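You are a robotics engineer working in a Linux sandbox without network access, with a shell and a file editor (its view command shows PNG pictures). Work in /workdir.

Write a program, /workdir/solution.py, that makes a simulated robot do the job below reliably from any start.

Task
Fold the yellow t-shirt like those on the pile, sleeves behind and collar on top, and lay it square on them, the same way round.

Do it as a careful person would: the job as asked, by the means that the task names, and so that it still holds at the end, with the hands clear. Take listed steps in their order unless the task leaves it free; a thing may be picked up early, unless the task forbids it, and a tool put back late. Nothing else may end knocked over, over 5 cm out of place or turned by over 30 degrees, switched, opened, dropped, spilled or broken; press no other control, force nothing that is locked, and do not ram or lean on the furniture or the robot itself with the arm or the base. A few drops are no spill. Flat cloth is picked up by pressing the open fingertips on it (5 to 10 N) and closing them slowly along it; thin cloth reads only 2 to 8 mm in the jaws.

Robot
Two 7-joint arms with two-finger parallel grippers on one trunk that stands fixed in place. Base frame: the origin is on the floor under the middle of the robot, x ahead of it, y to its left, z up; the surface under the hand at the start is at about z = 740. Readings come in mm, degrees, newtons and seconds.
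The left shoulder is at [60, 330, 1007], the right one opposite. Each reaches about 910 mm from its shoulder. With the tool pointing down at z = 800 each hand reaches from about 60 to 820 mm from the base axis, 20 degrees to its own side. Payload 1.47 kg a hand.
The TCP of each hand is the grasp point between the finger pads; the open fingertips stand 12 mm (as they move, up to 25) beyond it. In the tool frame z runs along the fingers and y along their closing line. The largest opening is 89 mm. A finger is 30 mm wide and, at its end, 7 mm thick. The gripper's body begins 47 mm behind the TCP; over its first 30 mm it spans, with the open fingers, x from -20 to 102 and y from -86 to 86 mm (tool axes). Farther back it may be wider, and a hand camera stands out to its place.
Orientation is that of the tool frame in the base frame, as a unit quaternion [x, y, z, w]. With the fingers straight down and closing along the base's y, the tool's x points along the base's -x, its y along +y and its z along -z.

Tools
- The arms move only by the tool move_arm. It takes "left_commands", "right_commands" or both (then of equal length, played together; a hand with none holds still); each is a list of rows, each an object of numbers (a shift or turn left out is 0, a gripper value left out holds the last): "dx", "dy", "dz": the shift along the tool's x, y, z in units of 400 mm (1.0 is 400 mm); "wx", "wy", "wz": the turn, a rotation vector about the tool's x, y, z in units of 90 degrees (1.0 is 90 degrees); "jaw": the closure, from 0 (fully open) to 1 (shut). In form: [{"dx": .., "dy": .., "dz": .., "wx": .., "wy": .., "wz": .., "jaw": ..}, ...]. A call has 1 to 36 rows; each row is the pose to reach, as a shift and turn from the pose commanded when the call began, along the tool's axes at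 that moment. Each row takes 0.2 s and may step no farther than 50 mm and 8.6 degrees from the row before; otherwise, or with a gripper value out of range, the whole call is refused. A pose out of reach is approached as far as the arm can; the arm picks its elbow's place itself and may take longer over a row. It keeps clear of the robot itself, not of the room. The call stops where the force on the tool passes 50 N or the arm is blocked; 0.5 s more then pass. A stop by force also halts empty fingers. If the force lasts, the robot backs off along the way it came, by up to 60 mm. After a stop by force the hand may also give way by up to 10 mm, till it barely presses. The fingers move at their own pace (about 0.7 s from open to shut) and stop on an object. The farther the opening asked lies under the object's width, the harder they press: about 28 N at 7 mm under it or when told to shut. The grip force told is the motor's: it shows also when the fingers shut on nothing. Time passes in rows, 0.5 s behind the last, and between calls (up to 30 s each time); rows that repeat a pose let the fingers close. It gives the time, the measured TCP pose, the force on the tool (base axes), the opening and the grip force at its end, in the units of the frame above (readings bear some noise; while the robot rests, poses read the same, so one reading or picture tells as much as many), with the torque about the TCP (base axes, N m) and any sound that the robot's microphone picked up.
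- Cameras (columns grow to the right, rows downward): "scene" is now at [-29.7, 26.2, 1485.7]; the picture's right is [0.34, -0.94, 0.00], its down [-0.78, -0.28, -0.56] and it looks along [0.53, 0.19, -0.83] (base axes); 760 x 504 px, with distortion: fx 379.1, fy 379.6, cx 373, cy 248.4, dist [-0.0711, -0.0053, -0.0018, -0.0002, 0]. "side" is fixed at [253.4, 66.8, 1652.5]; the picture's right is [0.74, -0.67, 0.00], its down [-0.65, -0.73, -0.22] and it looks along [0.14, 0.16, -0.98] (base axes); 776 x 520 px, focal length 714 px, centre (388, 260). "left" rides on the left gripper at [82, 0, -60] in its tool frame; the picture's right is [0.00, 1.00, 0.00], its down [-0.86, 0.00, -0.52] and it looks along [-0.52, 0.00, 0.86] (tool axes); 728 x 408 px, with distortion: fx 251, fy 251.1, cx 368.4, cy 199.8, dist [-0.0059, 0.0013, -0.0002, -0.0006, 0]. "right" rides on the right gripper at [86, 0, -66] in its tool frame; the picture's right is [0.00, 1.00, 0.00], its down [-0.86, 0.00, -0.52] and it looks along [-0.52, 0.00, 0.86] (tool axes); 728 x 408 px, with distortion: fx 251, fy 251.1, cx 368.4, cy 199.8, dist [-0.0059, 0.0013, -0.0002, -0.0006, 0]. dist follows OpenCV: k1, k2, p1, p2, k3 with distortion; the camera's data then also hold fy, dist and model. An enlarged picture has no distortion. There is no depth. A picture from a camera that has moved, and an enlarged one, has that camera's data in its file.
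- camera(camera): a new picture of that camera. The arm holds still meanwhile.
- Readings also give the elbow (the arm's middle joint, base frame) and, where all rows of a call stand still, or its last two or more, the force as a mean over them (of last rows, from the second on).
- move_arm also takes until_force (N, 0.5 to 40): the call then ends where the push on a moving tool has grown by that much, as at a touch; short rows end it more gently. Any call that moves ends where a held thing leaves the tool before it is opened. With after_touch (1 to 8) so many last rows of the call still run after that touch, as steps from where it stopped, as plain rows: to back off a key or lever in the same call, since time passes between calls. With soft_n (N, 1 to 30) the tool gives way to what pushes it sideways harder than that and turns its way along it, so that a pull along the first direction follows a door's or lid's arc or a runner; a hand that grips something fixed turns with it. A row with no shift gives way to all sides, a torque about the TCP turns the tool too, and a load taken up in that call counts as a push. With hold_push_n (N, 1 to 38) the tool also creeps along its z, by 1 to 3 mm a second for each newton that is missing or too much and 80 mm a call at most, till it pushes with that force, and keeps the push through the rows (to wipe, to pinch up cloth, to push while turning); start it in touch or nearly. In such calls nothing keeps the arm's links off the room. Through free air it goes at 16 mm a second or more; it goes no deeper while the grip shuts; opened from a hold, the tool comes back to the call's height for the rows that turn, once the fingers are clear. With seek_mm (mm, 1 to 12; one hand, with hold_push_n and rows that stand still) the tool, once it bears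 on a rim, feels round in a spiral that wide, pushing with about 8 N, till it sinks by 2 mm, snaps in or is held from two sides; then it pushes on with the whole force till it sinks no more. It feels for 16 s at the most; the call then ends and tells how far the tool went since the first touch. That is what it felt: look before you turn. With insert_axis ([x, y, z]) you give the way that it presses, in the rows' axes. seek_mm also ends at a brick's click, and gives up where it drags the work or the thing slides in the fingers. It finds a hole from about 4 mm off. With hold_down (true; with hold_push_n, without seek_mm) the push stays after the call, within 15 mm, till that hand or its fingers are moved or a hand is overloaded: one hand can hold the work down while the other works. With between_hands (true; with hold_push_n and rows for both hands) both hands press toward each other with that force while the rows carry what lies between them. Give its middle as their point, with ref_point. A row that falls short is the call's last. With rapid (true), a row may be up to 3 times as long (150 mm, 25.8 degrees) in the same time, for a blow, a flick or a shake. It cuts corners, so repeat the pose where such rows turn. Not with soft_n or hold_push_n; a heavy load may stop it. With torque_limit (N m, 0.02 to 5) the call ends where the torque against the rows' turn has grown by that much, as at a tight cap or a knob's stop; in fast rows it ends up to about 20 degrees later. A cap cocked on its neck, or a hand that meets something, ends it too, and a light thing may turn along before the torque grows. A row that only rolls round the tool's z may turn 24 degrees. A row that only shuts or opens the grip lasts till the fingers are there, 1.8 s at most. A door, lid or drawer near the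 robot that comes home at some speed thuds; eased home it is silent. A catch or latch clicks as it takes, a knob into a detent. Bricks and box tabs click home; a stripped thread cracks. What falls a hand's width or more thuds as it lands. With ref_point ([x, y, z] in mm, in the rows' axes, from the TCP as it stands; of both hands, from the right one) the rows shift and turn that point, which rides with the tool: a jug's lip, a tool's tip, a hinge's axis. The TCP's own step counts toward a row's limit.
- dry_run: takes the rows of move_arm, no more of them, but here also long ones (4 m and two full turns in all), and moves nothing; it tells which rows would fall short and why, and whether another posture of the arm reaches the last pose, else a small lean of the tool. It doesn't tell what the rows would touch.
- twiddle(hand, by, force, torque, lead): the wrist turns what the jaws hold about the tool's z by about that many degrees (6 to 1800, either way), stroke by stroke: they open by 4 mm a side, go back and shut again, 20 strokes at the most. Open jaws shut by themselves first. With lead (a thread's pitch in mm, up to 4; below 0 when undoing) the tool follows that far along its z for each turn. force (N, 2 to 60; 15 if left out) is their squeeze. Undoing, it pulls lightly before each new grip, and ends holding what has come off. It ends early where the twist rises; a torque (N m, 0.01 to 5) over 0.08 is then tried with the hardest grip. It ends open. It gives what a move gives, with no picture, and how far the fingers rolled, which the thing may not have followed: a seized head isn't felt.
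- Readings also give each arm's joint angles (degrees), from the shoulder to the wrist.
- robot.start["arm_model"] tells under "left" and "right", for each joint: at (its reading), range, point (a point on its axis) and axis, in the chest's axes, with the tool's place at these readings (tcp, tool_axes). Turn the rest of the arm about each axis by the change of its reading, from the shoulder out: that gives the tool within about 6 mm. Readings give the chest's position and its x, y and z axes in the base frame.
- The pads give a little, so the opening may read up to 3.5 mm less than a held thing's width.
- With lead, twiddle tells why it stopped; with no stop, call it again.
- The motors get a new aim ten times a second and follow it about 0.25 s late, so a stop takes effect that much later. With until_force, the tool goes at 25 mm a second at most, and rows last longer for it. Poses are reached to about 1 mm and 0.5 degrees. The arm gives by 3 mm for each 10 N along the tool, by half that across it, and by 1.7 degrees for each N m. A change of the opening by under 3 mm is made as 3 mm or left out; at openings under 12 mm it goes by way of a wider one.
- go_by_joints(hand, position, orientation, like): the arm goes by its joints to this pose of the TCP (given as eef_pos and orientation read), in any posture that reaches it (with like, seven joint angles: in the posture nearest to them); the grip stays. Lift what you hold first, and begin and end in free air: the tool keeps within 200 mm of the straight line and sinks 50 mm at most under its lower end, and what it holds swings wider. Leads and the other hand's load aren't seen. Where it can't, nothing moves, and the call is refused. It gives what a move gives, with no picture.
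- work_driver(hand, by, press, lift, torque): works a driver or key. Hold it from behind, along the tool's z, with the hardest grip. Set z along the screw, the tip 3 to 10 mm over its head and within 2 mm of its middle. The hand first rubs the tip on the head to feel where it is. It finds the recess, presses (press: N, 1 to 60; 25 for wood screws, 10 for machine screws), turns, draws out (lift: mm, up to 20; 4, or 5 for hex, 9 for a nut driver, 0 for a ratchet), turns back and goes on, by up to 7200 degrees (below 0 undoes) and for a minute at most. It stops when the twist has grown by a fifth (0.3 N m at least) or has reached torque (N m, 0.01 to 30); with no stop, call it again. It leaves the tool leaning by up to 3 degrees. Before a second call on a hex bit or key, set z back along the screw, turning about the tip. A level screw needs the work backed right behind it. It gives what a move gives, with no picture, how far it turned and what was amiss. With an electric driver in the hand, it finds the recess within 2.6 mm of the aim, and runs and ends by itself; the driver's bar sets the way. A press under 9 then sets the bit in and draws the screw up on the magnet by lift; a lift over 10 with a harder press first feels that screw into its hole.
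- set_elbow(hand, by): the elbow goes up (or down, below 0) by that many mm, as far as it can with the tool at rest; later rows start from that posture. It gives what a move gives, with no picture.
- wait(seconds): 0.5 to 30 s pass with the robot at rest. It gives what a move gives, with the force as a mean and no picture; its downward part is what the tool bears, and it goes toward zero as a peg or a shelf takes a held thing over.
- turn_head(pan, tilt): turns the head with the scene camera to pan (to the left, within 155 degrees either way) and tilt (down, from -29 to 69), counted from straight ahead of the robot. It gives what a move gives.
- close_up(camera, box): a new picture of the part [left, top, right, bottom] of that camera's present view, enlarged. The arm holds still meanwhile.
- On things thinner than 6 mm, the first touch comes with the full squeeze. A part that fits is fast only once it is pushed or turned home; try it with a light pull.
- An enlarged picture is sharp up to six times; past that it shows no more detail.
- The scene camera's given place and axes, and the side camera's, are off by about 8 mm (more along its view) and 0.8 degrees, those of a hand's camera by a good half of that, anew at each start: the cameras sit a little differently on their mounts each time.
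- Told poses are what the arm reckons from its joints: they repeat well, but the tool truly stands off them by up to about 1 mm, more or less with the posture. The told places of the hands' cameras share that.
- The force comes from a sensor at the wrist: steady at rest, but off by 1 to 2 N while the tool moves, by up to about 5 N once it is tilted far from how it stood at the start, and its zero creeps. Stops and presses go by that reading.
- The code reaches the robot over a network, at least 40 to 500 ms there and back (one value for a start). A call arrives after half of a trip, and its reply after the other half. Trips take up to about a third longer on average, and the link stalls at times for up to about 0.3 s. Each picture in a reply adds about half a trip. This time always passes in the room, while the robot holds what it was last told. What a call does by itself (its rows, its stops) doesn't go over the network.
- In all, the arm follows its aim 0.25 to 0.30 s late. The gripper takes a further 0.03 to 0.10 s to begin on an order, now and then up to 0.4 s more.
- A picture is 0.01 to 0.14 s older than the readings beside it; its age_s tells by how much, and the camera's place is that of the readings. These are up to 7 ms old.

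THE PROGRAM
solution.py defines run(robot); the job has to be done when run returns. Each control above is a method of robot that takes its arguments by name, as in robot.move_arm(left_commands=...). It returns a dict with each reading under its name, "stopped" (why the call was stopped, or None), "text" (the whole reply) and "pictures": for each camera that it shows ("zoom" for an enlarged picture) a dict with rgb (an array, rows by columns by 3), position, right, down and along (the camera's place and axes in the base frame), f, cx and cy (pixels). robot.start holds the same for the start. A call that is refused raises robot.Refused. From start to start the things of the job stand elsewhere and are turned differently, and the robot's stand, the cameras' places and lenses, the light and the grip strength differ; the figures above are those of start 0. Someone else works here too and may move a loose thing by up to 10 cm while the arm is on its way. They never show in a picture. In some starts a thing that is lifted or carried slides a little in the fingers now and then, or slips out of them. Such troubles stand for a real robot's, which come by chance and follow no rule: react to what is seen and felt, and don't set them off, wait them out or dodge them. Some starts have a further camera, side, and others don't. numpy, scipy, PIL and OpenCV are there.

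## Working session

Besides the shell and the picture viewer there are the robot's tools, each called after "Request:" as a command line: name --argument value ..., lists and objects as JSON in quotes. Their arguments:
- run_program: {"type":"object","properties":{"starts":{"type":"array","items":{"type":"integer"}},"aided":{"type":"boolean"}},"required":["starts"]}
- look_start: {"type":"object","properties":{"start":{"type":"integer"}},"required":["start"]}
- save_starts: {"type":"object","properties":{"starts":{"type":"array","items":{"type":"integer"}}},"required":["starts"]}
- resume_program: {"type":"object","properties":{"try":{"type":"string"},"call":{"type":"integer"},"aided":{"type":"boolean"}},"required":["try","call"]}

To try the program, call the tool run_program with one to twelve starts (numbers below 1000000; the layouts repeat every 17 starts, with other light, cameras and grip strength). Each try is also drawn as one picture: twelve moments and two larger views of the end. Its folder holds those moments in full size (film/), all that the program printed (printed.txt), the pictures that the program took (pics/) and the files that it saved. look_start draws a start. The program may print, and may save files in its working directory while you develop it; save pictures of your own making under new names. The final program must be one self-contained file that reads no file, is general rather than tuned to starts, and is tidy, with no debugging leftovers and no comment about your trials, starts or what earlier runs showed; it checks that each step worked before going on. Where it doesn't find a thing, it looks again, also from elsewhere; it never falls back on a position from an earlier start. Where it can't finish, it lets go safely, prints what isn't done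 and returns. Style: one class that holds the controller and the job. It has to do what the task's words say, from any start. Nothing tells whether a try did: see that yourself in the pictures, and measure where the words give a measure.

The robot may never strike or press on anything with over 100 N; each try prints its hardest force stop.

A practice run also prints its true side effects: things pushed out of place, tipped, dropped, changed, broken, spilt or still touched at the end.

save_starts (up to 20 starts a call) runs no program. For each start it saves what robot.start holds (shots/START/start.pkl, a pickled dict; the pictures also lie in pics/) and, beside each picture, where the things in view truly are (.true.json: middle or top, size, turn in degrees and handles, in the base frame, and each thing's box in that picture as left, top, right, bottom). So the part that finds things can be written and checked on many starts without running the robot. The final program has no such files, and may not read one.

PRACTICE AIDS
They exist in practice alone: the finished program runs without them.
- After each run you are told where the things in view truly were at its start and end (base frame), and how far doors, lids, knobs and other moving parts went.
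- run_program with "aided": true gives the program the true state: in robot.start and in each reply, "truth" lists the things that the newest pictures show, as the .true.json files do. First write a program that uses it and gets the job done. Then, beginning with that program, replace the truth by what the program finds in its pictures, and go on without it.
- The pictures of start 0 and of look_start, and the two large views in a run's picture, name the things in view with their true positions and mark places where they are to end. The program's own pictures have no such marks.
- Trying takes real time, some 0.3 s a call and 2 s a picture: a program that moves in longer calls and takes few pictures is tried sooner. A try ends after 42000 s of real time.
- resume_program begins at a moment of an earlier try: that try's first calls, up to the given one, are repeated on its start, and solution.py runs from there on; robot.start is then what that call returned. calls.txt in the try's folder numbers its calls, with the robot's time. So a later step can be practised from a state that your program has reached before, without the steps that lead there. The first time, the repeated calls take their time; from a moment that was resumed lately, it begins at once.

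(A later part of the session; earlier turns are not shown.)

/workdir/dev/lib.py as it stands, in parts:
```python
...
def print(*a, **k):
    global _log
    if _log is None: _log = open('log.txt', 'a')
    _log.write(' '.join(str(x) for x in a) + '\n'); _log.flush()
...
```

```bash
cd /workdir; sed -n 1,420p dev/job.py
```

```text
from base import *

PARK = {"left": dict(xy=(330, 500), z=260, side=20.0, lean=(0, 0)),
        "right": dict(xy=(330, -620), z=260, side=-20.0, lean=(0, 0))}
HEAD_POSES = ((0, 55), (30, 55), (-30, 55), (0, 42))
LAST_ATTEMPT = 600.0  # s


class Job(Controller):
    V = {}
    on_pile = False

    def trace(self, *words):
        pass

    # ---- looking ----

    def find_pile(self, picture, near=None, least=0.52):
        """The pose of the pile's top shirt, or None."""
        eye, top = picture["position"], self.table + PILE_HEIGHT - 6

        def foot(points):
            return eye[:2] + (points - eye[:2]) * (eye[2] - top) / (eye[2] - self.table - 10)

        best = None
        for patch in patches(yellow(resample(picture, table_grid(top))), 25000):
            if near is not None and beyond_edge(patch, place(near, [(0, PILE_LENGTH / 2)]))[0] > 60:
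                continue
            turns = [range(a - 42, a + 43, 6) for a in (0, 90, 180, 270)] if near is None else [near[2] + np.arange(-30, 31, 6)]
            for headings in turns:
                pose, share = fit_outline(patch, FOLDED_OUTLINE, headings, near, foot)
                score = share + (10 * min(neckline(picture, pose, top + 4)[0], 0.03) if near is None else 0)
                if share > least and (best is None or score > best[0]):
                    best = score, pose
        self.trace("pile", best and (round(best[0], 2), best[1].round(1)))
        return None if best is None else best[1]

    def track_pile(self, picture):
        pile = None if self.on_pile else self.find_pile(picture, self.pile, least=0.7)
        if pile is not None:
            self.pile = pile

    def find_front_edge(self, picture):
        """How far ahead the table begins."""
        colours = resample(picture, table_grid(self.table))[:, (GRID_Y > -250) & (GRID_Y < self.pile[1])]
        lab = cv2.cvtColor(cv2.GaussianBlur(colours, (0, 0), 0.8), cv2.COLOR_RGB2LAB).astype(float)
        change = np.percentile(np.linalg.norm((lab[6:] - lab[:-6]) * [1, 3, 3], axis=-1), 30, axis=1)
        ahead = GRID_X[3:-3]
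        change[ahead > place(self.pile, FOLDED_OUTLINE)[:, 0].min()] = 0
        return ahead[change > 0.5 * change.max()].max() + 2

    def yellow_beside_pile(self, picture, z, margin, pile_height):
        """What shows yellow at this height over the table, but for the pile with a margin round it."""
        grid, eye = table_grid(self.table + z), picture["position"]
        rim = place(self.pile, [(across * (PILE_HALF_WIDTH + margin), down)
                                for across in (-1, 1) for down in (-margin, PILE_LENGTH + margin)])
        rim = np.vstack([eye[:2] + (rim - eye[:2]) * (eye[2] - self.table - z) / (eye[2] - self.table - height)
                         for height in (0, pile_height)])
        hidden = np.zeros(grid.shape[:2], np.uint8)
        cv2.fillConvexPoly(hidden, cv2.convexHull(((rim - grid[0, 0, :2]) / CELL)[:, ::-1].astype(np.int32)), 1)
        on_table = (grid[..., 0] > self.front - 40) & (grid[..., 0] < self.front + 700) & (grid[..., 1] < self.pile[1] + 150)
        return yellow(resample(picture, grid)) & on_table & (hidden == 0)

    def pile_picture(self):
        return self.picture(at_height(place(self.pile, [(across, down) for across in (-200, 200) for down in (-110, 330)]),
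                                      self.table + PILE_HEIGHT))

    def look(self, name="", z=4):
        """The loose shirt as a patch of the table; where it doesn't show, the head looks round."""
        picture = self.picture([(x, y, self.table) for x in (self.front - 40, self.front + 620)
                                for y in (self.lane - 480, self.pile[1] + 170)])
        self.track_pile(picture)
        self.trace("look", name, picture)
        found = patches(self.yellow_beside_pile(picture, z, 13, PILE_HEIGHT))
        if not found:
            for pan, tilt in HEAD_POSES:
                found = found or patches(self.yellow_beside_pile(self.face(pan, tilt), z, 13, PILE_HEIGHT))
            self.face(*HEAD_POSES[0])
        self.require(found, "the loose shirt is not to be seen on the table")
        return found[0]

    def front_neckline(self, pose, z):
        """How far off its place in the pattern the front neckline shows, or None."""
        picture = self.picture(at_height(place(pose, [(a, d) for a in (-130, 130) for d in (-40, 150)]), self.table + z))
        strength, shift = neckline(picture, pose, self.table + z)
        self.trace("look", "neck", picture)
        self.trace("neckline", round(strength, 3), shift)
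        return shift if strength > 0.025 else None

    def takeable(self, cloth, hand):
        """The points of the cloth that lie on the table, in this hand's reach and clear of the pile."""
        across, down = unplace(self.pile, cloth.points).T
        clear = (abs(across) > PILE_HALF_WIDTH + 25) | (abs(down - PILE_LENGTH / 2) > PILE_LENGTH / 2 + 25)
        near = np.linalg.norm(cloth.points - SHOULDER[hand][:2], axis=1) < REACH
        points = cloth.points[clear & near & (cloth.points[:, 0] > self.front + 4)]
        self.require(len(points) > 200, "the shirt lies out of reach")
        return points

    # ---- handling cloth ----

    def park(self, *first, hands=HANDS):
        return self.go(*first, {"step": 130, **{hand: PARK[hand] for hand in hands}})

    def grip_for(self, hand, xy, outward, tilt, side, slack):
        """The camera's side and the lean with which a hand closes along a direction, its outer finger lower."""
        tip = np.r_[xy, self.table + 6]
        choices = sorted((abs(off) + 0.8 * abs(lean) + 0.25 * abs(wrap(outward + off + flip - side)), off, flip, lean)
                         for off in range(-slack, slack + 1, 5) for flip in (90, -90) for lean in range(-20, 51, 5))
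        for _, off, flip, lean in choices:
            camera_side = outward + off + flip
            lean = lean * direction(camera_side) - tilt * direction(outward + off)
            stretch, roll = arm_stretch(hand, tip, tool_turn(camera_side, lean))
            if LEAST_STRETCH <= stretch <= MOST_STRETCH and abs(roll) < 140:
                return dict(side=camera_side, lean=lean)
        return dict(side=azimuth(tip - SHOULDER[hand]), lean=(0, 0))

    def pinch(self, spots, gap=26, tilt=6, thickness=6, over=80, push=7, slack=40, grips=None):
        """Pinches the cloth; spots gives each hand its place, its outer finger's side and its camera's best side."""
        above = {hand: dict(grips[hand] if grips else self.grip_for(hand, xy, outward, tilt, side, slack), xy=xy, z=over, gap=gap)
                 for hand, (xy, outward, side) in spots.items()}
        self.trace("pinch", {hand: (np.round(a["xy"]), round(a["side"]), np.round(a["lean"])) for hand, a in above.items()})
        self.go({"step": 130, **above}, {"step": 50, **{hand: dict(z=thickness + 3) for hand in spots}})
        if any(np.linalg.norm(self.tip(hand)[:2] - above[hand]["xy"]) > 12 or self.aim[hand]["z"] > thickness + 30 for hand in spots):
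            return False
        gaps = [gap] * 3 + list(np.linspace(gap, 15, 2 + int((gap - 15) / 7))) + [0] * 3
        self.go(*({hand: dict(xy=self.aim[hand]["xy"] + 0.6 * (-1) ** k * direction(self.aim[hand]["side"]), gap=opening)
                   for hand in spots} for k, opening in enumerate(gaps)), hold_push_n=push)
        if any(self.state[hand + "_gripper_force"] < 15 for hand in spots):
            self.call("wait", seconds=0.5)
        self.trace("pinched", {hand: (round(float(self.aim[hand]["z"]), 1), self.state[hand + "_finger_gap"]) for hand in spots})
        return self.holds(*spots)

    def letting_go(self, hands, sweep=None):
        """The legs that open the hands, brush the held edge flat and lift clear."""
        legs = [{hand: dict(gap=22, z=self.aim[hand]["z"] + rise) for hand in hands} for rise in (0.7, 1.5)]
        if sweep:
            legs.append({"step": 20, **{hand: dict(xy=self.aim[hand]["xy"] + sweep[hand]) for hand in hands}})
        return legs + [{"step": 45, **self.raised(hands, 70)}]

    def pair(self, middle, width, z, bearing=90, **more):
        """Aims for both hands, with the left one in this direction from the right."""
        return {hand: dict(xy=np.asarray(middle) + SIDE[hand] * width / 2 * direction(bearing), z=z,
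                           **{key: value[hand] if isinstance(value, dict) else value for key, value in more.items()})
                for hand in HANDS}

    def width(self):
        return float(np.linalg.norm(self.tip("left") - self.tip("right")))

    def bearing(self):
        return azimuth(self.tip("left") - self.tip("right"))

    def raised(self, hands, by):
        return {hand: dict(z=self.aim[hand]["z"] + by) for hand in hands}

    def turn_over(self, targets, z):
        """Carries what the hands hold in an arc to these places."""
        starts = {hand: self.aim[hand] for hand in targets}
        ways = {hand: np.linalg.norm(targets[hand] - starts[hand]["xy"]) for hand in targets}
        count = max(4, int(np.ceil(max(ways.values()) * 1.5 / 42)))
        reaching = {hand: (aim["lean"] @ direction(aim["side"])) * direction(aim["side"]) for hand, aim in starts.items()}
        legs = []
        for k in range(1, count + 1):
            along, up = (1 - np.cos(np.pi * k / count)) / 2, np.sin(np.pi * k / count)
            legs.append({hand: dict(xy=aim["xy"] + (targets[hand] - aim["xy"]) * along, lean=aim["lean"] - reaching[hand] * along,
                                    z=aim["z"] + (z[hand] - aim["z"]) * k / count + 0.38 * ways[hand] * up)
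                         for hand, aim in starts.items()})
        self.go(*legs)
        return self.holds(*targets)

    def put_down(self):
        """Lays what the hands still hold on the free part of the table, and takes them away."""
        held = [hand for hand in HANDS if self.holds(hand)]
        if any(self.aim[hand]["z"] > 35 for hand in held):
            free = [hand for hand in HANDS if hand not in held]
            if free:
                self.park(self.raised(free, 40), hands=free)
            offset = np.array([self.front + 120, self.lane]) - np.mean([self.aim[hand]["xy"] for hand in held], 0)
            offset[0] += max(0, 420 - self.front - 120)
            self.go({"step": 60, **{hand: dict(z=max(self.aim[hand]["z"], 380)) for hand in held}},
                    {"step": 80, **{hand: dict(xy=self.aim[hand]["xy"] + offset) for hand in held}},
                    {"step": 60, **{hand: dict(xy=self.aim[hand]["xy"] + offset + [170, 0], z=30) for hand in held}})
            self.on_pile = False
        self.park(*self.letting_go(HANDS))

    # ---- spreading ----

    def draw_out(self, hand, xy, way, thickness=12):
        """Takes the shirt by one spot, lets it hang and lays it out behind the hand."""
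        if not self.pinch({hand: (xy, way + 90, -60 * SIDE[hand])}, gap=24, tilt=0, thickness=thickness, over=130, slack=90):
            return False
        x = max(self.front, 330)
        start, end = (np.array([[x, -380], [x + 340, 75]]) if hand == "left" else np.array([[x, -10], [x + 340, -440]]))
        self.go(self.raised([hand], 90), {"step": 100, hand: dict(xy=start, z=530, side=-100 * SIDE[hand], lean=(0, 0))}, {"rows": 1},
                {"step": 60, hand: dict(xy=(start + end) / 2, z=280, side=-115 * SIDE[hand], lean=(0, 0))},
                {"step": 60, hand: dict(xy=end, z=20, side=-125 * SIDE[hand], lean=(0, 0))})
        return self.holds(hand)

    def take_far_corner(self, hand, cloth, outward):
        xy, way = tip_of(self.takeable(cloth, hand), outward)
        return self.pinch({hand: (xy, way + 90, -90)}, gap=26, tilt=0, thickness=8, slack=90)

    def take_by_two_corners(self, cloth):
        """Draws the shirt out with one hand and takes its far end with the other."""
        middle = cloth.points.mean(0)
        hand = "left" if np.linalg.norm(middle - SHOULDER["left"][:2]) < 700 else "right"
        points = self.takeable(cloth, hand)
        farthest = points[np.argmax(np.linalg.norm(points - middle, axis=1))]
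        if not self.draw_out(hand, *tip_of(points, unit(farthest - middle), 12)):
            return False
        cloth, held = self.look("rope"), self.tip(hand)[:2]
        farthest = cloth.points[np.argmax(np.linalg.norm(cloth.points - held, axis=1))]
        return self.take_far_corner(OTHER[hand], cloth, unit(farthest - held))

    def hang_and_lay(self, length, free_end, sides, width=None, slant=0):
        """Lets the shirt hang taut from both hands and lays it down away from the robot, drawing it smooth."""
        def at(ahead, z, lean):
            return self.pair(np.array([free_end, self.lane - slant]) + ahead * direction(slant), apart, z, 90 + slant,
                             side={hand: sides[hand] + slant for hand in HANDS}, lean=-lean * direction(slant))

        back = max(-75, 215 - free_end)
        lean = max(0, (330 - free_end - back) / 5)
        apart = width or self.width() - 10
        self.go(self.raised(HANDS, 50), {"step": 85, **at(back, length + 25, lean)})
        if width is None and self.holds(*HANDS):
            apart = max(self.width() + 10, 495)
            self.go({"step": 5, **at(back, length + 25, lean)}, until_force=2.0)
        self.trace("hang", round(self.width()))
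        self.require(self.holds(*HANDS), "the shirt slipped out of the fingers")
        self.trace("hanging")
        apart = self.width() - 4
        self.go({"step": 48, **at(back + 0.42 * (length - back), 0.64 * length, 0)}, {"step": 48, **at(length - 18, 32, 20)},
                at(length, 6, 20))
        self.require(self.holds(*HANDS), "the shirt slipped out of the fingers")

    def bring_hem_near(self):
        """Trades corners till the shirt lies with its hem stretched toward the robot; gives the cloth and the hem's pose."""
        last = None
        for _ in range(4):
            self.hang_and_lay(350, max(self.front + 40, 330), dict.fromkeys(HANDS, -90))
            cloth = self.look("laid")
            hem, square = fit_outline(cloth, HEM_OUTLINE, range(138, 223, 6))
            self.trace("fits", np.round(hem), round(square, 2))
            if square > 0.78:
                self.go(*self.letting_go(HANDS))
                return cloth, hem
            corner = tip_of(cloth.points, direction(180))[0]
            nearest = min(HANDS, key=lambda hand: np.linalg.norm(self.tip(hand)[:2] - corner))
            last = OTHER[last] if last else nearest
            self.go(*self.letting_go([last]))
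            self.require(self.take_far_corner(last, cloth, direction(180)), "the pinch at a corner missed")
        self.require(False, "the hem would not come to lie straight")

    def take_hem(self, cloth, hem):
        """Pinches both ends of the hem; where it points at the robot, the left hand takes the far one."""
        sideways = abs(wrap(hem[2] - 90)) < 45
        signs = sorted((-1, 1), key=lambda sign: -place(hem, (sign, 0))[0 if sideways else 1])
        edges = [edge_of(cloth.points, place(hem, (sign * 143, 60)), hem[2]) for sign in signs]
        if any(edge is None for edge in edges):
            return False
        return self.pinch({hand: (edge - 10 * direction(hem[2]), hem[2], 0 if sideways else -90)
                           for hand, edge in zip(HANDS, edges)}, gap=36)

    def seize_hem(self, cloth, hem):
        """Takes the hem, looking again after a pinch that missed."""
        for _ in range(3):
            if self.take_hem(cloth, hem):
                return
            self.park(*self.letting_go(HANDS))
            cloth = self.look("again")
            hem, square = fit_outline(cloth, HEM_OUTLINE, hem[2] + np.arange(-30, 31, 6), near=hem)
            self.require(square > 0.7, "the hem no longer lies straight")
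        self.require(False, "the pinches at the hem missed")

    def hem_sides(self):
        return {hand: self.aim[hand]["side"] + 90 - self.bearing() for hand in HANDS}

    def brush_hem(self):
        return dict.fromkeys(HANDS, 30 * direction(self.bearing() - 90))

    def swap_hands(self, width):
        """Lays the hem down pointing at the robot, so that each hand can take the other's corner."""
        x, sides = max(self.front + 175, 480), self.hem_sides()

        def at(y, z, turn):
            return self.pair((x, y), width, z, 90 + turn, side={hand: sides[hand] + turn for hand in HANDS}, lean=(0, 0))

        self.go(self.raised(HANDS, 50), {"step": 85, **at(-230, LENGTH + 10, 0)}, {"step": 60, **at(-210, 330, 50)},
                {"step": 60, **at(-100, 140, 70)}, {"step": 50, **at(0, 30, 90)}, at(20, 6, 90))
        self.require(self.holds(*HANDS), "the shirt slipped out of the fingers")
        self.park(*self.letting_go(HANDS, self.brush_hem()))
        return self.look("swap"), np.array([x, 35, 90.0])

    def take_off_pile(self):
        for down in (170, 90):
            taken = self.draw_out("left", place(self.pile, (0, down)), 0, PILE_HEIGHT + 14)
            self.park(*self.letting_go(["left"]))
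            if taken:
                break
        self.on_pile = False

    def spread_out(self):
        """Gets the shirt to lie flat on its front with its collar to the robot; gives the cloth and its pose."""
        cloth = self.look("heap")
        hem, square = fit_outline(cloth, HEM_OUTLINE)
        if square < 0.9 or abs(wrap(hem[2] + 90)) < 45:
            self.require(self.take_by_two_corners(cloth), "the pinch at a corner missed")
            cloth, hem = self.bring_hem_near()
        free_end = max(self.front - 22, 265)
        slant = next((slant for slant in (0, 4, 8) if np.linalg.norm(
            [free_end, self.lane] + LENGTH * direction(slant) - SHOULDER["left"][:2]) < REACH - 15), 12)
        for _ in range(4):
            self.seize_hem(cloth, hem)
            width = self.width() + 10
            self.hang_and_lay(LENGTH - 18, free_end, self.hem_sides(), width, slant)
            cloth = self.look("laid")
            pose, flat = fit_outline(cloth, SHIRT_OUTLINE, range(150, 223, 6))
            self.trace("fits", np.round(pose), round(flat, 2))
            if flat > 0.6 and self.front_neckline(pose, 4) is not None:
                cloth, hem = self.swap_hands(width)
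                continue
            self.park(*self.letting_go(HANDS, self.brush_hem()))
            cloth = self.look("flat")
            pose, flat = fit_outline(cloth, SHIRT_OUTLINE, range(150, 223, 6), near=pose)
            sleeves = self.margins(cloth, pose, (40, 205))
            hem, square = fit_outline(cloth, HEM_OUTLINE, range(-30, 43, 6))
            self.trace("flat", np.round(pose), round(flat, 2), sleeves, np.round(hem), round(square, 2))
            if flat > 0.72 and min(sleeves.values()) > 165:
                return cloth, pose
            self.require(square > 0.6, "the shirt would not lie flat")
        self.require(False, "the shirt would not lie flat")

    # ---- folding ----

    def margins(self, cloth, pose, rows):
        """How far the cloth reaches out on each hand's side within these rows of the pattern."""
        across, down = unplace(pose, cloth.points).T
        across = across[(down > rows[0]) & (down < rows[1])]
        self.require(len(across) > 100, "the shirt has shifted")
        return {hand: round(np.percentile(-SIDE[hand] * across, 99.7)) for hand in HANDS}

    def find_collar(self, cloth, pose):
        """The pose, shifted to where the collar lies now."""
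        across, down = unplace(pose, cloth.points).T
        self.require(np.sum(abs(across) < 60) > 100, "the shirt has shifted")
        guess = np.r_[place(pose, (0, np.percentile(down[abs(across) < 60], 0.3) - 3)), pose[2]]
        return np.r_[fit_outline(cloth, COLLAR_OUTLINE, (), guess)[0][:2], pose[2]]

    def outermost(self, cloth, pose, side, rows, slant=0):
        """The spot to pinch where the cloth reaches farthest out on one side, within rows of the pattern."""
        down = unplace(pose, cloth.points)[:, 1]
        points = cloth.points[(down > rows[0]) & (down < rows[1])]
        self.require(len(points) > 100, "the shirt has shifted")
        outward = pose[2] - SIDE[side] * (90 + slant)
        reach = points @ direction(outward)
        edge = edge_of(points, points[reach > reach.max() - 14].mean(0), outward)
        self.require(edge is not None, "the shirt's edge is ragged")
        return edge - 5 * direction(outward)

    def edge_move(self, cloth, pose, side, part, order):
        """The spot, outward direction, target and height for folding in a part."""
        sign = -SIDE[side]
        if part == "hem":
            spot = self.outermost(cloth, pose, side, (340, 470) if order == "sleeve" else (365, 400) if order == "hem" else (385, 415))
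            across, down = unplace(pose, spot) * [sign, 1]
            across, down = (150, 428) if order == "sleeve" else (max(across, 145), down)
            fold_at, slant, z = self.V.get("hem_at", 74), 0, 10
        else:
            spot = self.outermost(cloth, pose, side, (40, 225), 3 if order == "hem" else -15)
            across, down = unplace(pose, spot) * [sign, 1]
            if order == "hem":
                arm = np.array([across, down]) - COLLAR[-1]
                across, down = COLLAR[-1] + np.linalg.norm(arm) * direction(azimuth(arm) - 18)
            else:
                across = min(across + 10, 235)
            fold_at, slant, z = self.V.get("sleeve_at", 87), 25 if order == "hem" else 10, 12 if side == "left" else 17
        target = (sign * (2 * fold_at + 22 - (6 if side == "right" else 0) - across), down)
        self.trace("move", side, part, unplace(pose, spot).round(), np.round(target))
        return SimpleNamespace(spot=spot, outward=pose[2] + sign * (90 + slant), target=place(pose, target), z=z)

    def fold_sides(self, cloth, pose):
        """Folds the sides onto the back."""
        order, now = self.V.get("order", "hem"), pose
        rows = dict(hem=(365, 400) if order == "hem" else (340, 470), sleeve=(40, 225))
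        if order == "both":
            for side in HANDS:
                for attempt in range(4):
                    parts = [part for part in rows if self.margins(cloth, now, rows[part])[side] > 125]
                    if not parts:
                        break
                    self.require(attempt < 3, "the sides would not stay folded")
                    moves = {hand: self.edge_move(cloth, now, side, part, order)
                             for hand, part in zip((side, OTHER[side]), parts)}
                    held = self.pinch({hand: (m.spot, m.outward, 0 if hand == side else -60 * SIDE[hand]) for hand, m in moves.items()},
                                      slack=70)
                    held = held and self.turn_over({hand: m.target for hand, m in moves.items()}, {hand: m.z for hand, m in moves.items()})
                    sweep = dict.fromkeys(moves, self.V.get("sweep", 25) * SIDE[side] * direction(pose[2] + 90)) if held else None
                    self.park(*self.letting_go(list(moves), sweep))
                    cloth = self.look("sides", 6)
                    now = self.find_collar(cloth, pose)
                    self.trace("collar", unplace(pose, now[:2]).round())
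            return cloth
        for part in ("hem", "sleeve") if order == "hem" else ("sleeve", "hem"):
            for attempt in range(4):
                margins = self.margins(cloth, now, rows[part])
                self.trace("margins", part, margins)
                moves = {hand: self.edge_move(cloth, now, hand, part, order) for hand in HANDS
                         if margins[hand] > (125 if attempt else 100)}
                if not moves:
                    break
                self.require(attempt < 3, "the sides would not stay folded")
                self.pinch({hand: (m.spot, m.outward, 0) for hand, m in moves.items()})
                for hand, m in moves.items():
                    folded = self.holds(hand) and self.turn_over({hand: m.target}, {hand: m.z})
                    sweep = {hand: self.V.get("sweep", 25) * SIDE[hand] * direction(pose[2] + 90)} if folded else None
                    self.park(*self.letting_go([hand], sweep), hands=[hand])
                cloth = self.look("sides", 6)
                now = self.find_collar(cloth, pose)
                self.trace("collar", unplace(pose, now[:2]).round())
        return cloth
```

```bash
cd /workdir; sed -n 420,560p dev/job.py; cat dev/devtools.py; cat dev/t_ghost.py dev/ghost.py
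```

```text
    def fold_in_half(self, cloth, pose):
        """Brings the hem up to the shoulders."""
        for _ in range(3):
            across, down = unplace(pose, cloth.points).T
            top = np.percentile(down[abs(across) < 60], 0.3)
            spots = {}
            for hand in HANDS:
                outward = pose[2] - SIDE[hand] * 90
                lane = down[abs(SIDE[hand] * across + 55) < 12]
                self.require(len(lane) > 100, "the shirt has shifted")
                edge = edge_of(cloth.points, place(pose, (0, np.percentile(lane, 99.5) - 20)), outward)
                self.require(edge is not None, "the shirt's edge is ragged")
                spots[hand] = (edge - 9 * direction(outward), outward, 0)
            if self.pinch(spots, gap=34, tilt=10, thickness=12, slack=20):
                break
            self.park(*self.letting_go(HANDS))
            cloth = self.look("strip", 6)
        self.require(self.holds(*HANDS), "the pinches at the hem missed")
        targets = {}
        for hand in HANDS:
            across, down = unplace(pose, self.aim[hand]["xy"])
            targets[hand] = place(pose, (across + 4 * np.sign(across), 2 * (top + PILE_LENGTH) - down + self.V.get("loop", 65)))
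        self.trace("half", round(top))
        self.require(self.turn_over(targets, dict.fromkeys(HANDS, 28)), "the hem slipped out of the fingers")
        self.park(*self.letting_go(HANDS))

    # ---- stacking ----

    def splayed(self, lean, bearing):
        return {hand: np.asarray(lean) - SIDE[hand] * 10 * direction(bearing) for hand in HANDS}

    def straighten(self):
        for hand in HANDS:
            if abs(self.state[hand + "_joint angles"][2]) > 40:
                self.go_by_joints(hand, **PARK[hand])

    def take_fold(self, pose):
        """Pinches the folded shirt at both ends of its fold; gives its length, and how far its collar lies to the left."""
        gap, outward = self.V.get("gap", 44), pose[2] + 180
        self.straighten()
        for _ in range(3):
            cloth = self.look("half", 14)
            across, down = unplace(pose, cloth.points).T
            middle = np.percentile(across[down > down.max() - 50], [0.5, 99.5]).mean()
            edges = {hand: edge_of(cloth.points, place(pose, (middle - SIDE[hand] * 69, 100)), outward) for hand in HANDS}
            self.require(all(edge is not None for edge in edges.values()), "the folded shirt is too narrow")
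            length = np.mean([unplace(pose, edge)[1] for edge in edges.values()]) - np.percentile(down[abs(across) < 60], 0.3)
            self.trace("length", round(length), round(middle), np.percentile(across, [0.2, 99.8]).round(), round(np.ptp(down)),
                       round(fit_outline(cloth, FOLDED_OUTLINE, [pose[2]])[1], 2))
            leans = self.splayed(-12 * direction(outward), pose[2] - 90)
            aside = (self.find_collar(cloth, pose)[:2] - (edges["left"] + edges["right"]) / 2) @ unit(edges["left"] - edges["right"])
            self.trace("aside", round(aside))
            held = self.pinch({hand: (edge - (gap / 2 - 9) * direction(outward), outward, 0) for hand, edge in edges.items()},
                              gap=gap, thickness=20, push=8, grips={hand: dict(side=pose[2] - 90, lean=leans[hand]) for hand in HANDS})
            if held and all(self.state[hand + "_finger_gap"] > 4.2 for hand in HANDS):
                self.trace("hands")
                return length, aside
            self.park(*self.letting_go(HANDS))
        self.require(False, "the pinches at the fold missed")

    def stack(self, pose):
        """Lets the folded shirt hang from its fold and lays it on the pile, collar end first and front up."""
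        length, aside = self.take_fold(pose)
        width, bearing = self.width() + 9, self.bearing()
        start = (self.aim["left"]["xy"] + self.aim["right"]["xy"]) / 2
        hanging, toward = length - 5, direction(pose[2])
        clear = hanging + PILE_HEIGHT + 25
        upright = self.splayed((0, 0), bearing)
        self.go({"step": 35, **self.pair(start + 0.3 * hanging * toward, width, 0.55 * hanging, bearing)},
                {"step": 35, **self.pair(start + 0.75 * hanging * toward, width, hanging, bearing, lean=upright)},
                {"step": 35, **self.pair(start + 0.75 * hanging * toward, width, clear, bearing, lean=upright)})
        self.require(self.holds(*HANDS), "the folded shirt slipped out of the fingers")
        picture = self.pile_picture()
        self.trace("look", "pile", picture)
        self.track_pile(picture)
        ahead = direction(self.pile[2])

        def at(down, z, lean=0):
            return {"step": 32, **self.pair(place(self.pile, (off, down)), width, PILE_HEIGHT + z, self.pile[2] + 90,
                                            lean=self.splayed(lean * ahead, self.pile[2] + 90), side=self.pile[2] + 90)}

        end, off, lean = 91 + length / 2, -np.clip(aside + 7, -24, 24) / 2, 18
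        self.on_pile = True
        self.go(at(-25, clear - PILE_HEIGHT), {"rows": 1})
        self.require(self.holds(*HANDS), "the folded shirt slipped out of the fingers")
        self.trace("hanging")
        self.go(at(-25, hanging - 18), at(0.4 * hanging, 0.66 * hanging, 0.4 * lean), at(end - 16, 40, lean), at(end, 12, lean))
        self.park(*self.letting_go(HANDS, dict.fromkeys(HANDS, -16 * ahead)))

    def check_stack(self):
        picture = self.pile_picture()
        self.trace("look", "placed", picture)
        overhang = [round(sum(patch.area for patch in patches(self.yellow_beside_pile(picture, 55, margin, 62), 40)))
                    for margin in (10, 15, 20, 25)]
        shift = self.front_neckline(self.pile, 66)
        self.trace("overhang", overhang, shift)

    # ---- the job ----

    def get_ready(self):
        self.go_by_joints("right", xy=(480, -480), z=135)
        self.go_by_joints("left", xy=(600, 200), z=165)
        self.face(*HEAD_POSES[0])
        self.calibrate()
        self.park()
        picture = self.picture()
        self.pile = self.find_pile(picture)
        for pan, tilt in HEAD_POSES[1:]:
            if self.pile is None:
                self.pile = self.find_pile(self.face(pan, tilt))
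                picture = self.face(*HEAD_POSES[0])
        self.require(self.pile is not None, "the pile is not to be seen")
        self.front = self.find_front_edge(picture)
        self.lane = min(place(self.pile, FOLDED_OUTLINE)[:, 1].min() - 280, 0)
        self.trace("look", "survey", picture)
        self.trace("ready", self.mount.round(2), self.pile.round(1), self.front, self.lane)

    def attempt(self):
        self.straighten()
        if self.on_pile:
            self.take_off_pile()
        cloth, pose = self.spread_out()
        self.fold_in_half(self.fold_sides(cloth, pose), pose)
        self.stack(pose)
        self.check_stack()

    def work(self):
        self.get_ready()
        while self.state["t"] < self.V.get("until", LAST_ATTEMPT):
            try:
                return self.attempt()
            except RuntimeError as trouble:
                self.trace("TROUBLE", trouble)
                self.put_down()
import os, pickle, time
from job import *
np.set_printoptions(precision=1, suppress=True, linewidth=200)
def log(*a):
    with open('log.txt','a') as f: f.write(' '.join(str(x) for x in a)+'\n')
class Traced:
    n=0; k=0; t0=None; hand_pics=True
    def call(s,control,**kw):
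        t0=time.time(); s.t0=s.t0 or t0; s.n+=1; truth=s.state.get('truth')
        try: r=super().call(control,**kw)
        except s.robot.Refused as e: log(f'#{s.n} {control} REFUSED {e}'); raise
        if not r.get('truth'): s.state['truth']=truth
        if control in('close_up','camera'): return r
        extra=[l[:230] for l in r['text'].split('\n') if l and not l.startswith(('t:','left_','right_','chest','head','left joints','right joints','taken')) and l!=r.get('stopped')]
        log(f'#{s.n} {control} rows {max(len(kw.get(h+"_commands",[])) for h in HANDS)} wall {time.time()-t0:.0f}/{time.time()-s.t0:.0f} t={r.get("t")}',*(['STOP',str(r['stopped'])[:200]] if r.get('stopped') else []),*extra)
        for h in HANDS:
            if h+'_commands' in kw or kw.get('hand')==h:
                log('     ',h[0],s.tip(h)-[0,0,740],'F',r[h+'_force'],'gap',r[h+'_finger_gap'],r[h+'_gripper_force'],'q',np.round(r[h+'_joint angles']).astype(int).tolist())
        return r
    def go(s,*a,**k):
        ok=super().go(*a,**k)
        if not ok and not k: log('   NOT THERE')
        return ok
    def save(s,name,p):
        s.k+=1; pickle.dump((p,s.state.get('truth'),{k:v for k,v in s.state.items() if k not in('pictures','arm_model','truth')}),open(f'v{s.k:02d}_{name}.pkl','wb')); log('   view',s.k,name)
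    def trace(s,what,*a):
        if what=='look': return s.save(*a)
        if what=='hanging':
            mid=(s.tip('left')+s.tip('right'))/2; w=s.width()/2+110
            if s.hand_pics and s.width()<200: s.save('wrist',s.call('camera',camera='left')['pictures']['left'])
            return s.save('hang',s.picture([[mid[0]+dx,mid[1]+dy,z] for dx in(-90,90) for dy in(-w,w) for z in(s.table,mid[2]+50)]))
        if what=='hands':
            mid=(s.tip('left')+s.tip('right'))/2
            return s.save('grip',s.picture([mid+[dx,dy,dz] for dx in(-60,60) for dy in(-120,120) for dz in(0,50)]))
        log('  ',what,*a)
    def restore(s,run):
        import re
        m=re.search(r'ready \[([^\]]*)\] \[([^\]]*)\] (\S+) (\S+)',open(f'/workdir/runs/{run}/log.txt').read())
        s.mount,s.pile=[np.array(m.group(k).split(),float) for k in(1,2)]; s.front,s.lane=float(m.group(3)),float(m.group(4))
        log('   ready',s.mount,s.pile,s.front,s.lane)
        s.call('wait',seconds=0.5); s.picture()
        for h in HANDS:
            g=s.state[h+'_finger_gap']; s.aim[h]=dict(side=0.,gap=0 if g<12 else g); s.take_stock(h)
import sys,os,json; sys.path[:0]=['/workdir/dev']; os.makedirs('/tmp/f',exist_ok=True); os.chdir('/tmp/f'); open('log.txt','w')
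from ghost import *; import fake
class G(Ghost):
    def calibrate(s): pass
    def find_pile(s,p,near=None,least=0): c=[x for x in s.state['truth'] if 'folded' in x['name']][0]['centre']; return np.array([c[0]+103,c[1],1.])
    def find_front_edge(s,p): return s.pile[0]-295
for a in sys.argv[1:]:
    n,v=a.split(':',1); log('=====',a); g=G(fake.Fake(int(n))); g.V=json.loads(v); g.work()
"""Runs the job's motions with made-up sightings of the cloth."""
from devtools import *
def polygon(P):
    m=np.zeros((len(GRID_X),len(GRID_Y)),np.uint8); cv2.fillPoly(m,[((np.array(P)-[GRID_X[0],GRID_Y[0]])/CELL)[:,::-1].round().astype(np.int32)],1); return patches(m>0)[0]
def sym(*h): return list(h)+[(-a,d) for a,d in h[::-1]]
T=sym(*COLLAR,(127,41),(240,103),(192,187),(157,180),(155,440))
class Ghost(Traced,Job):
    lays=0; necks=0; real=False; sides=0; flats=0
    def holds(s,*hands): return all(s.aim[h]['gap']==0 and s.took.get(h) for h in hands)
    took={}
    def pinch(s,spots,**k):
        s.took=dict(s.took,**{h:True for h in spots}); r=super().pinch(spots,**k); s.state.update({h+'_finger_gap':6 for h in spots}); return r
    def front_neckline(s,*a): s.necks+=1; return np.zeros(2) if s.necks==1 else None
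    def trace(s,what,*a):
        if what not in('look','hanging','hands'): log('  ',what,*a)
    def look(s,name='',z=4):
        log('   look',name); l=s.aim['left']['xy']; r=s.aim['right']['xy']; sl=s.bearing()-90 if s.holds(*HANDS) else getattr(s,'sl',0); s.sl=sl; pose=np.array([max(s.front-8,279),s.lane-sl,180.+sl])
        if name=='heap': c=place(s.pile,(-s.V.get('off',270),110)); return polygon([c+direction(a)*(125 if a==150 else 85) for a in range(0,360,15)])
        if name=='rope': return polygon([l,l+[-100,-300],l+[-280,-380],l+[-200,-120]] if s.holds('left') else [r,r+[-100,300],r+[-280,380],r+[-200,120]])
        if name=='swap': x=max(s.front+175,480); return polygon([(x-155,32),(x+155,32),(x+155,-200),(x-155,-200)])
        if name=='laid':
            s.lays+=1
            if s.lays==1: return polygon([l,r,r+[-300,130]])
            if s.lays==2: return polygon(place(np.array([l[0]-340,s.lane,180]),sym((155,0),(155,270),(240,270),(240,340))))
            return polygon(place(pose,T))
        if name=='flat':
            s.flats+=1
            return polygon(place(pose,T if s.flats>1 else sym(*COLLAR,(127,41),(157,180),(155,440))))
        if name=='sides':
            s.sides+=1
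            o=s.V.get('order','hem')
            if s.sides==1 and o=='hem': return polygon(place(pose,sym(*COLLAR,(120,55),(205,160),(140,215),(120,200),(90,350),(80,440))))
            if s.sides==1 and o=='sleeve': return polygon(place(pose,sym(*COLLAR,(90,25),(90,250),(150,415),(90,440))))
            if s.sides==1: return polygon(place(pose,T[:len(T)//2]+[(-85,440),(-90,25),(-54,8),(-42,0),(-25,13)]))
        return polygon(place(pose,sym(*COLLAR,(90,25),(85,440 if name=='sides' else 215))))
```

```bash
cd /workdir; cat dev/kin.py dev/fake.py; cat runs/017_start10/solution.py; cat runs/017_start10/printed.txt | head -50; nproc
```

```text
import numpy as np
from scipy.spatial.transform import Rotation as Rot
class Arm:
    def __init__(s, m, chest):
        s.at=np.array(m['at']); s.pt=np.array(m['point'])+chest; s.ax=np.array(m['axis']); s.ax/=np.linalg.norm(s.ax,axis=1)[:,None]
        s.tcp=np.array(m['tcp'])+chest; s.R=np.array(m['tool_axes']).T; s.rng=np.array(m['range'])
    def fk(s,q):
        R=np.eye(3); t=np.zeros(3); P=[];A=[]
        for i in range(7):
            P.append(R@s.pt[i]+t); A.append(R@s.ax[i])
            r=Rot.from_rotvec(s.ax[i]*np.radians(q[i]-s.at[i])).as_matrix()
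            t=t+R@(s.pt[i]-r@s.pt[i]); R=R@r
        return R@s.tcp+t, R@s.R, np.array(P), np.array(A)
    def ik(s,p,R,q0,rest=None):
        q=np.array(q0,float)
        for it in range(100):
            x,Rx,P,A=s.fk(q)
            e=np.r_[(p-x)/300,Rot.from_matrix(R@Rx.T).as_rotvec()]
            J=np.vstack([np.cross(A,x-P).T/300,A.T])
            Ji=J.T@np.linalg.inv(J@J.T+1e-3*np.eye(6))
            dq=Ji@e
            if rest is not None:
                g=np.zeros(7); g[2]=-np.radians(q[2]-rest)
                dq+=(np.eye(7)-np.linalg.pinv(J)@J)@g*0.5
            q=np.clip(q+np.degrees(dq*min(1,0.3/np.abs(dq).max())),s.rng[:,0],s.rng[:,1])
            if np.abs(dq).max()<1e-4: break
        return q,np.linalg.norm(e[:3])*300,np.degrees(np.linalg.norm(e[3:]))
if __name__=='__main__':
    import pickle
    np.set_printoptions(precision=1,suppress=True)
    s=pickle.load(open('shots/3/start.pkl','rb'))
    for h in ('left','right'):
        a=Arm(s['arm_model'][h],np.array(s['chest position']))
        x,R,P,A=a.fk(np.zeros(7)); print(h,x,R,P,A,sep='\n')
    a=Arm(s['arm_model']['right'],np.array(s['chest position']))
    print(a.fk([171.8, -28.0, -99.1, 34.4, -39.5, 133.1, -137.9])[0])
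    for i in range(17):
        s=pickle.load(open(f'shots/{i}/start.pkl','rb')); print(i,s['left_joint angles'],s['right_joint angles'])
"""Kinematic stand-in for the robot, to catch refused rows, unreachable poses and crashes before a real try."""
import pickle, json, sys, numpy as np, cv2
from scipy.spatial.transform import Rotation as Rot
sys.path.insert(0,'/workdir/dev')
from kin import Arm
class Fake:
    class Refused(Exception): pass
    def __init__(s,n):
        s.start=pickle.load(open(f'/workdir/shots/{n}/start.pkl','rb')); s.start['truth']=json.load(open(f'/workdir/shots/{n}/pics/000_scene.true.json'))['things']
        s.st={k:v for k,v in s.start.items() if k not in('pictures','arm_model')}; s.st['text']=''
        s.arm={h:Arm(s.start['arm_model'][h],np.array(s.start['chest position'])) for h in('left','right')}
    def reply(s,**k): return dict(s.st,pictures={},**k)
    def put(s,h,p,R,q0=None):
        q,e1,e2=s.arm[h].ik(p,R.as_matrix(),s.st[h+'_joint angles'] if q0 is None else q0,rest=0.0)
        s.st[h+'_joint angles']=q.tolist(); s.st[h+'_eef_pos']=list(np.round(p,1)); s.st[h+'_orientation']=list(R.as_quat())
        if e1>2 or e2>1: s.st['text']+=f'SHORT {h} {np.round(p)} {e1:.0f} {e2:.0f} q {np.round(q)}\n'
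    def move_arm(s,left_commands=None,right_commands=None,rapid=False,**k):
        s.st['text']=''
        for h,rows in(('left',left_commands),('right',right_commands)):
            if not rows: continue
            assert len(rows)<=36
            p0=np.array(s.st[h+'_eef_pos']);R0=Rot.from_quat(s.st[h+'_orientation']); pp,Rp=p0,R0
            for r in rows:
                p=p0+R0.apply([400*r.get(a,0) for a in('dx','dy','dz')]); R=R0*Rot.from_rotvec([90*r.get(a,0) for a in('wx','wy','wz')],degrees=True)
                f=3 if rapid else 1
                if np.linalg.norm(p-pp)>50*f or np.degrees((Rp.inv()*R).magnitude())>8.6*f: raise s.Refused(f'{h} step')
                s.put(h,p,R); pp,Rp=p,R
            s.st[h+'_finger_gap']=max(2,89*(1-rows[-1]['jaw'])); n=len(rows)
        s.st['t']=round(s.st['t']+0.2*n+0.8,1); return s.reply()
    def go_by_joints(s,hand,position,orientation,like): s.st['text']=''; s.put(hand,np.array(position),Rot.from_quat(orientation),like); return s.reply()
    def turn_head(s,**k): return s.reply()
    def wait(s,**k): return s.reply()
    def camera(s,camera): return dict(text='',stopped=None,pictures={camera:s.start['pictures'][camera]})
    def close_up(s,camera,box): return dict(text='',stopped=None,pictures={'zoom':s.start['pictures'][camera]})
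import sys; sys.path.insert(0,'/workdir/dev/r016')
import traceback, os, itertools
from devtools import *
class X(Traced,Job): pass
def run(robot):
  g=X(robot)
  try:
    g.go_by_joints("right", xy=(480, -480), z=135); g.go_by_joints("left", xy=(600, 200), z=165); g.park()
    for pose,sl,hd,arc,ls in itertools.product([(390,-110,197),(390,-110,192),(322,-149,191),(297,-132,184),(275,-160,180)],[(233,105),(180,110)],[400,425],[.38,.22],[-60,-130]):
        pose=np.array(pose,float); P={'right':(150,hd),'left':sl}; T={'right':(30,hd),'left':(210-sl[0],sl[1])}
        out={'right':pose[2]+90,'left':pose[2]+100}; S={h:place(pose,P[h]) for h in P}; E={h:place(pose,T[h]) for h in P}
        A={h:dict(g.grip_for(h,S[h],out[h],6,0 if h=='right' else ls,70),xy=S[h],z=80,gap=26) for h in P}
        legs=[{'step':130,**A},{h:dict(z=3,gap=0) for h in P}]; n=9
        for k in range(1,n+1):
            al,up=(1-np.cos(np.pi*k/n))/2,np.sin(np.pi*k/n)
            legs.append({h:dict(xy=S[h]+(E[h]-S[h])*al,z=3+12*k/n+arc*np.linalg.norm(E[h]-S[h])*up,lean=A[h]['lean']*(1-al)) for h in P})
        legs.append({h:dict(z=85) for h in P})
        try:
            rows,_=g.plan(legs); r=robot.dry_run(**g.commands(rows)); log('DRY',pose,sl,hd,arc,ls,round(A['left']['side']),len(rows['left']),r['text'][:330].replace('\n',' '))
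        except Exception as e: log('DRY',pose,sl,hd,arc,ls,'EXC',e)
  except Exception: log(traceback.format_exc())
2
```

```bash
cd /workdir; grep DRY runs/017_start10/log.txt | cut -c1-330 | awk 'NR<=6'; grep DRY runs/017_start10/log.txt | sed -e 's/DRY //' | python3 -c "
import sys,re
for l in sys.stdin:
    head=l[:l.find(']',l.find(']')+1)+22] if False else l[:62]
    print(re.sub(r'\s+',' ',head), '|', re.findall(r'[Rr]ows? [0-9][^:]*:?[^.;]*',l)[:1])
" | awk 'NR%2==1' | cut -c1-170; python3 dev/kin.py | head -40
```

```text
DRY [ 390. -110.  197.] (233, 105) 400 0.38 -60 337 20 left hand would fall short: row 12 (row 12: the arm would meet the other arm; short by 38.0 mm and 5.0 degrees; another posture of the arm reaches the last pose)
DRY [ 390. -110.  197.] (233, 105) 400 0.38 -130 337 20 left hand would fall short: row 12 (row 12: the arm would meet the other arm; short by 38.0 mm and 5.0 degrees; another posture of the arm reaches the last pose)
DRY [ 390. -110.  197.] (233, 105) 400 0.22 -60 337 20 every row is in reach
DRY [ 390. -110.  197.] (233, 105) 400 0.22 -130 337 20 every row is in reach
DRY [ 390. -110.  197.] (233, 105) 425 0.38 -60 337 20 left hand would fall short: row 11, 12 (row 11: the arm would meet the other arm; short by 8.0 mm and 1.0 degrees; another posture of the arm reaches the last pose)
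DRY [ 390. -110.  197.] (233, 105) 425 0.38 -130 337 20 left hand would fall short: row 11, 12 (row 11: the arm would meet the other arm; short by 8.0 mm and 1.0 degrees; another posture of the arm reaches the last pose)
[ 390. -110. 197.] (233, 105) 400 0.38 -60 337 20 left hand w | ['row 12 (row 12: the arm would meet the other arm']
[ 390. -110. 197.] (233, 105) 400 0.22 -60 337 20 every row i | []
[ 390. -110. 197.] (233, 105) 425 0.38 -60 337 20 left hand w | ['row 11, 12 (row 11: the arm would meet the other arm']
[ 390. -110. 197.] (233, 105) 425 0.22 -60 337 20 left hand w | ['row 12 (row 12: the arm would meet the other arm']
[ 390. -110. 197.] (180, 110) 400 0.38 -60 352 20 left hand w | ['row 12, 13, 14 (row 12: the arm would meet the other arm']
[ 390. -110. 197.] (180, 110) 400 0.22 -60 352 20 left hand w | ['row 12, 13, 14 (row 12: the arm would meet the other arm']
[ 390. -110. 197.] (180, 110) 425 0.38 -60 352 20 every row i | []
[ 390. -110. 197.] (180, 110) 425 0.22 -60 352 20 left hand w | ['row 13 (row 13: the arm would meet the other arm']
[ 390. -110. 192.] (233, 105) 400 0.38 -60 327 20 left hand w | ['row 11, 12, 13, 14 (row 11: the arm would meet the other arm']
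[ 390. -110. 192.] (233, 105) 400 0.22 -60 327 20 left hand w | ['row 12, 13, 17 (row 12: the arm would meet the other arm']
[ 390. -110. 192.] (233, 105) 425 0.38 -60 327 20 left hand w | ['row 11, 12, 13 (row 11: the arm would meet the other arm']
[ 390. -110. 192.] (233, 105) 425 0.22 -60 327 20 left hand w | ['row 12, 13, 17 (row 12: the arm would meet the other arm']
[ 390. -110. 192.] (180, 110) 400 0.38 -60 347 20 left hand w | ['row 12, 13 (row 12: the arm would meet the other arm']
[ 390. -110. 192.] (180, 110) 400 0.22 -60 347 20 left hand w | ['row 12, 13, 14 (row 12: the arm would meet the other arm']
[ 390. -110. 192.] (180, 110) 425 0.38 -60 347 20 left hand w | ['row 12 (row 12: the arm would meet the other arm']
[ 390. -110. 192.] (180, 110) 425 0.22 -60 347 20 left hand w | ['row 12 (row 12: the arm would meet the other arm']
[ 322. -149. 191.] (233, 105) 400 0.38 -60 331 20 left hand w | ['row 12, 13 (row 12: the arm would meet the other arm']
[ 322. -149. 191.] (233, 105) 400 0.22 -60 331 20 every row i | []
[ 322. -149. 191.] (233, 105) 425 0.38 -60 331 20 left hand w | ['row 12 (row 12: the arm would meet the other arm']
[ 322. -149. 191.] (233, 105) 425 0.22 -60 331 20 left hand w | ['row 13 (row 13: the arm would meet the other arm']
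[ 322. -149. 191.] (180, 110) 400 0.38 -60 346 20 left hand w | ['row 19, 20 (row 19: the arm would meet the other arm']
[ 322. -149. 191.] (180, 110) 400 0.22 -60 346 20 left hand w | ['row 16, 19, 20 (row 16: the arm would meet the other arm']
[ 322. -149. 191.] (180, 110) 425 0.38 -60 346 20 left hand w | ['row 13, 14, 15 (row 13: the arm would meet the other arm']
[ 322. -149. 191.] (180, 110) 425 0.22 -60 346 20 left hand w | ['row 15, 16 (row 15: the arm would meet the other arm']
[ 297. -132. 184.] (233, 105) 400 0.38 -60 329 20 left hand w | ['row 13 (row 13: the arm would meet the other arm']
[ 297. -132. 184.] (233, 105) 400 0.22 -60 329 20 every row i | []
[ 297. -132. 184.] (233, 105) 425 0.38 -60 329 20 left hand w | ['row 12, 13 (row 12: the arm would meet the other arm']
[ 297. -132. 184.] (233, 105) 425 0.22 -60 329 20 left hand w | ['row 13 (row 13: the arm would meet the other arm']
[ 297. -132. 184.] (180, 110) 400 0.38 -60 349 20 every row i | []
[ 297. -132. 184.] (180, 110) 400 0.22 -60 349 20 every row i | []
[ 297. -132. 184.] (180, 110) 425 0.38 -60 349 20 left hand w | ['row 20 (row 20: the arm would meet the other arm']
[ 297. -132. 184.] (180, 110) 425 0.22 -60 349 20 left hand w | ['row 20 (row 20: the arm would meet the other arm']
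[ 275. -160. 180.] (233, 105) 400 0.38 -60 330 21 every row i | []
[ 275. -160. 180.] (233, 105) 400 0.22 -60 330 21 every row i | []
[ 275. -160. 180.] (233, 105) 425 0.38 -60 330 21 left hand w | ['row 8, 14, 15 (row 8: the arm would meet the other arm']
[ 275. -160. 180.] (233, 105) 425 0.22 -60 330 21 left hand w | ['row 8 (row 8: the arm would meet the other arm']
[ 275. -160. 180.] (180, 110) 400 0.38 -60 335 20 every row i | []
[ 275. -160. 180.] (180, 110) 400 0.22 -60 335 20 every row i | []
[ 275. -160. 180.] (180, 110) 425 0.38 -60 335 20 every row i | []
[ 275. -160. 180.] (180, 110) 425 0.22 -60 335 20 every row i | []
left
[ -41.1  329.8 1889.4]
[[-1. -0. -0.]
 [ 0. -1. -0.]
 [-0. -0.  1.]]
[[  60.   329.8 1007.1]
 [  60.   329.8 1007.1]
 [  59.9  329.8 1300.1]
 [ 112.5  329.8 1300.1]
 [  35.   329.7 1642.6]
 [  35.   329.7 1642.6]
 [ -41.1  329.7 1739.6]]
[[ 0.  0. -1.]
 [-0.  1.  0.]
 [ 0.  0. -1.]
 [-0.  1.  0.]
 [ 0.  0. -1.]
 [-0.  1.  0.]
 [ 0.  0. -1.]]
right
[ -40.9 -330.2 1889.4]
[[-1.  0.  0.]
 [-0. -1. -0.]
 [ 0. -0.  1.]]
[[  60.  -330.2 1007.1]
 [  60.  -330.2 1007.1]
 [  60.  -330.2 1300.1]
 [ 112.6 -330.2 1300.1]
 [  35.1 -330.2 1642.6]
 [  35.1 -330.2 1642.6]
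 [ -40.9 -330.2 1739.6]]
[[ 0.  0.  1.]
 [-0.  1.  0.]
 [ 0. -0.  1.]
 [-0.  1.  0.]
 [-0. -0.  1.]
 [-0.  1.  0.]
 [ 0. -0.  1.]]
[ 455.7 -145.5 1294. ]
0 [-78.3, -22.9, 49.8, 110.5, 17.3, 85.1, 147.7] [29.2, 7.6, 10.6, 92.1, -1.5, 80.3, -140.1]
```

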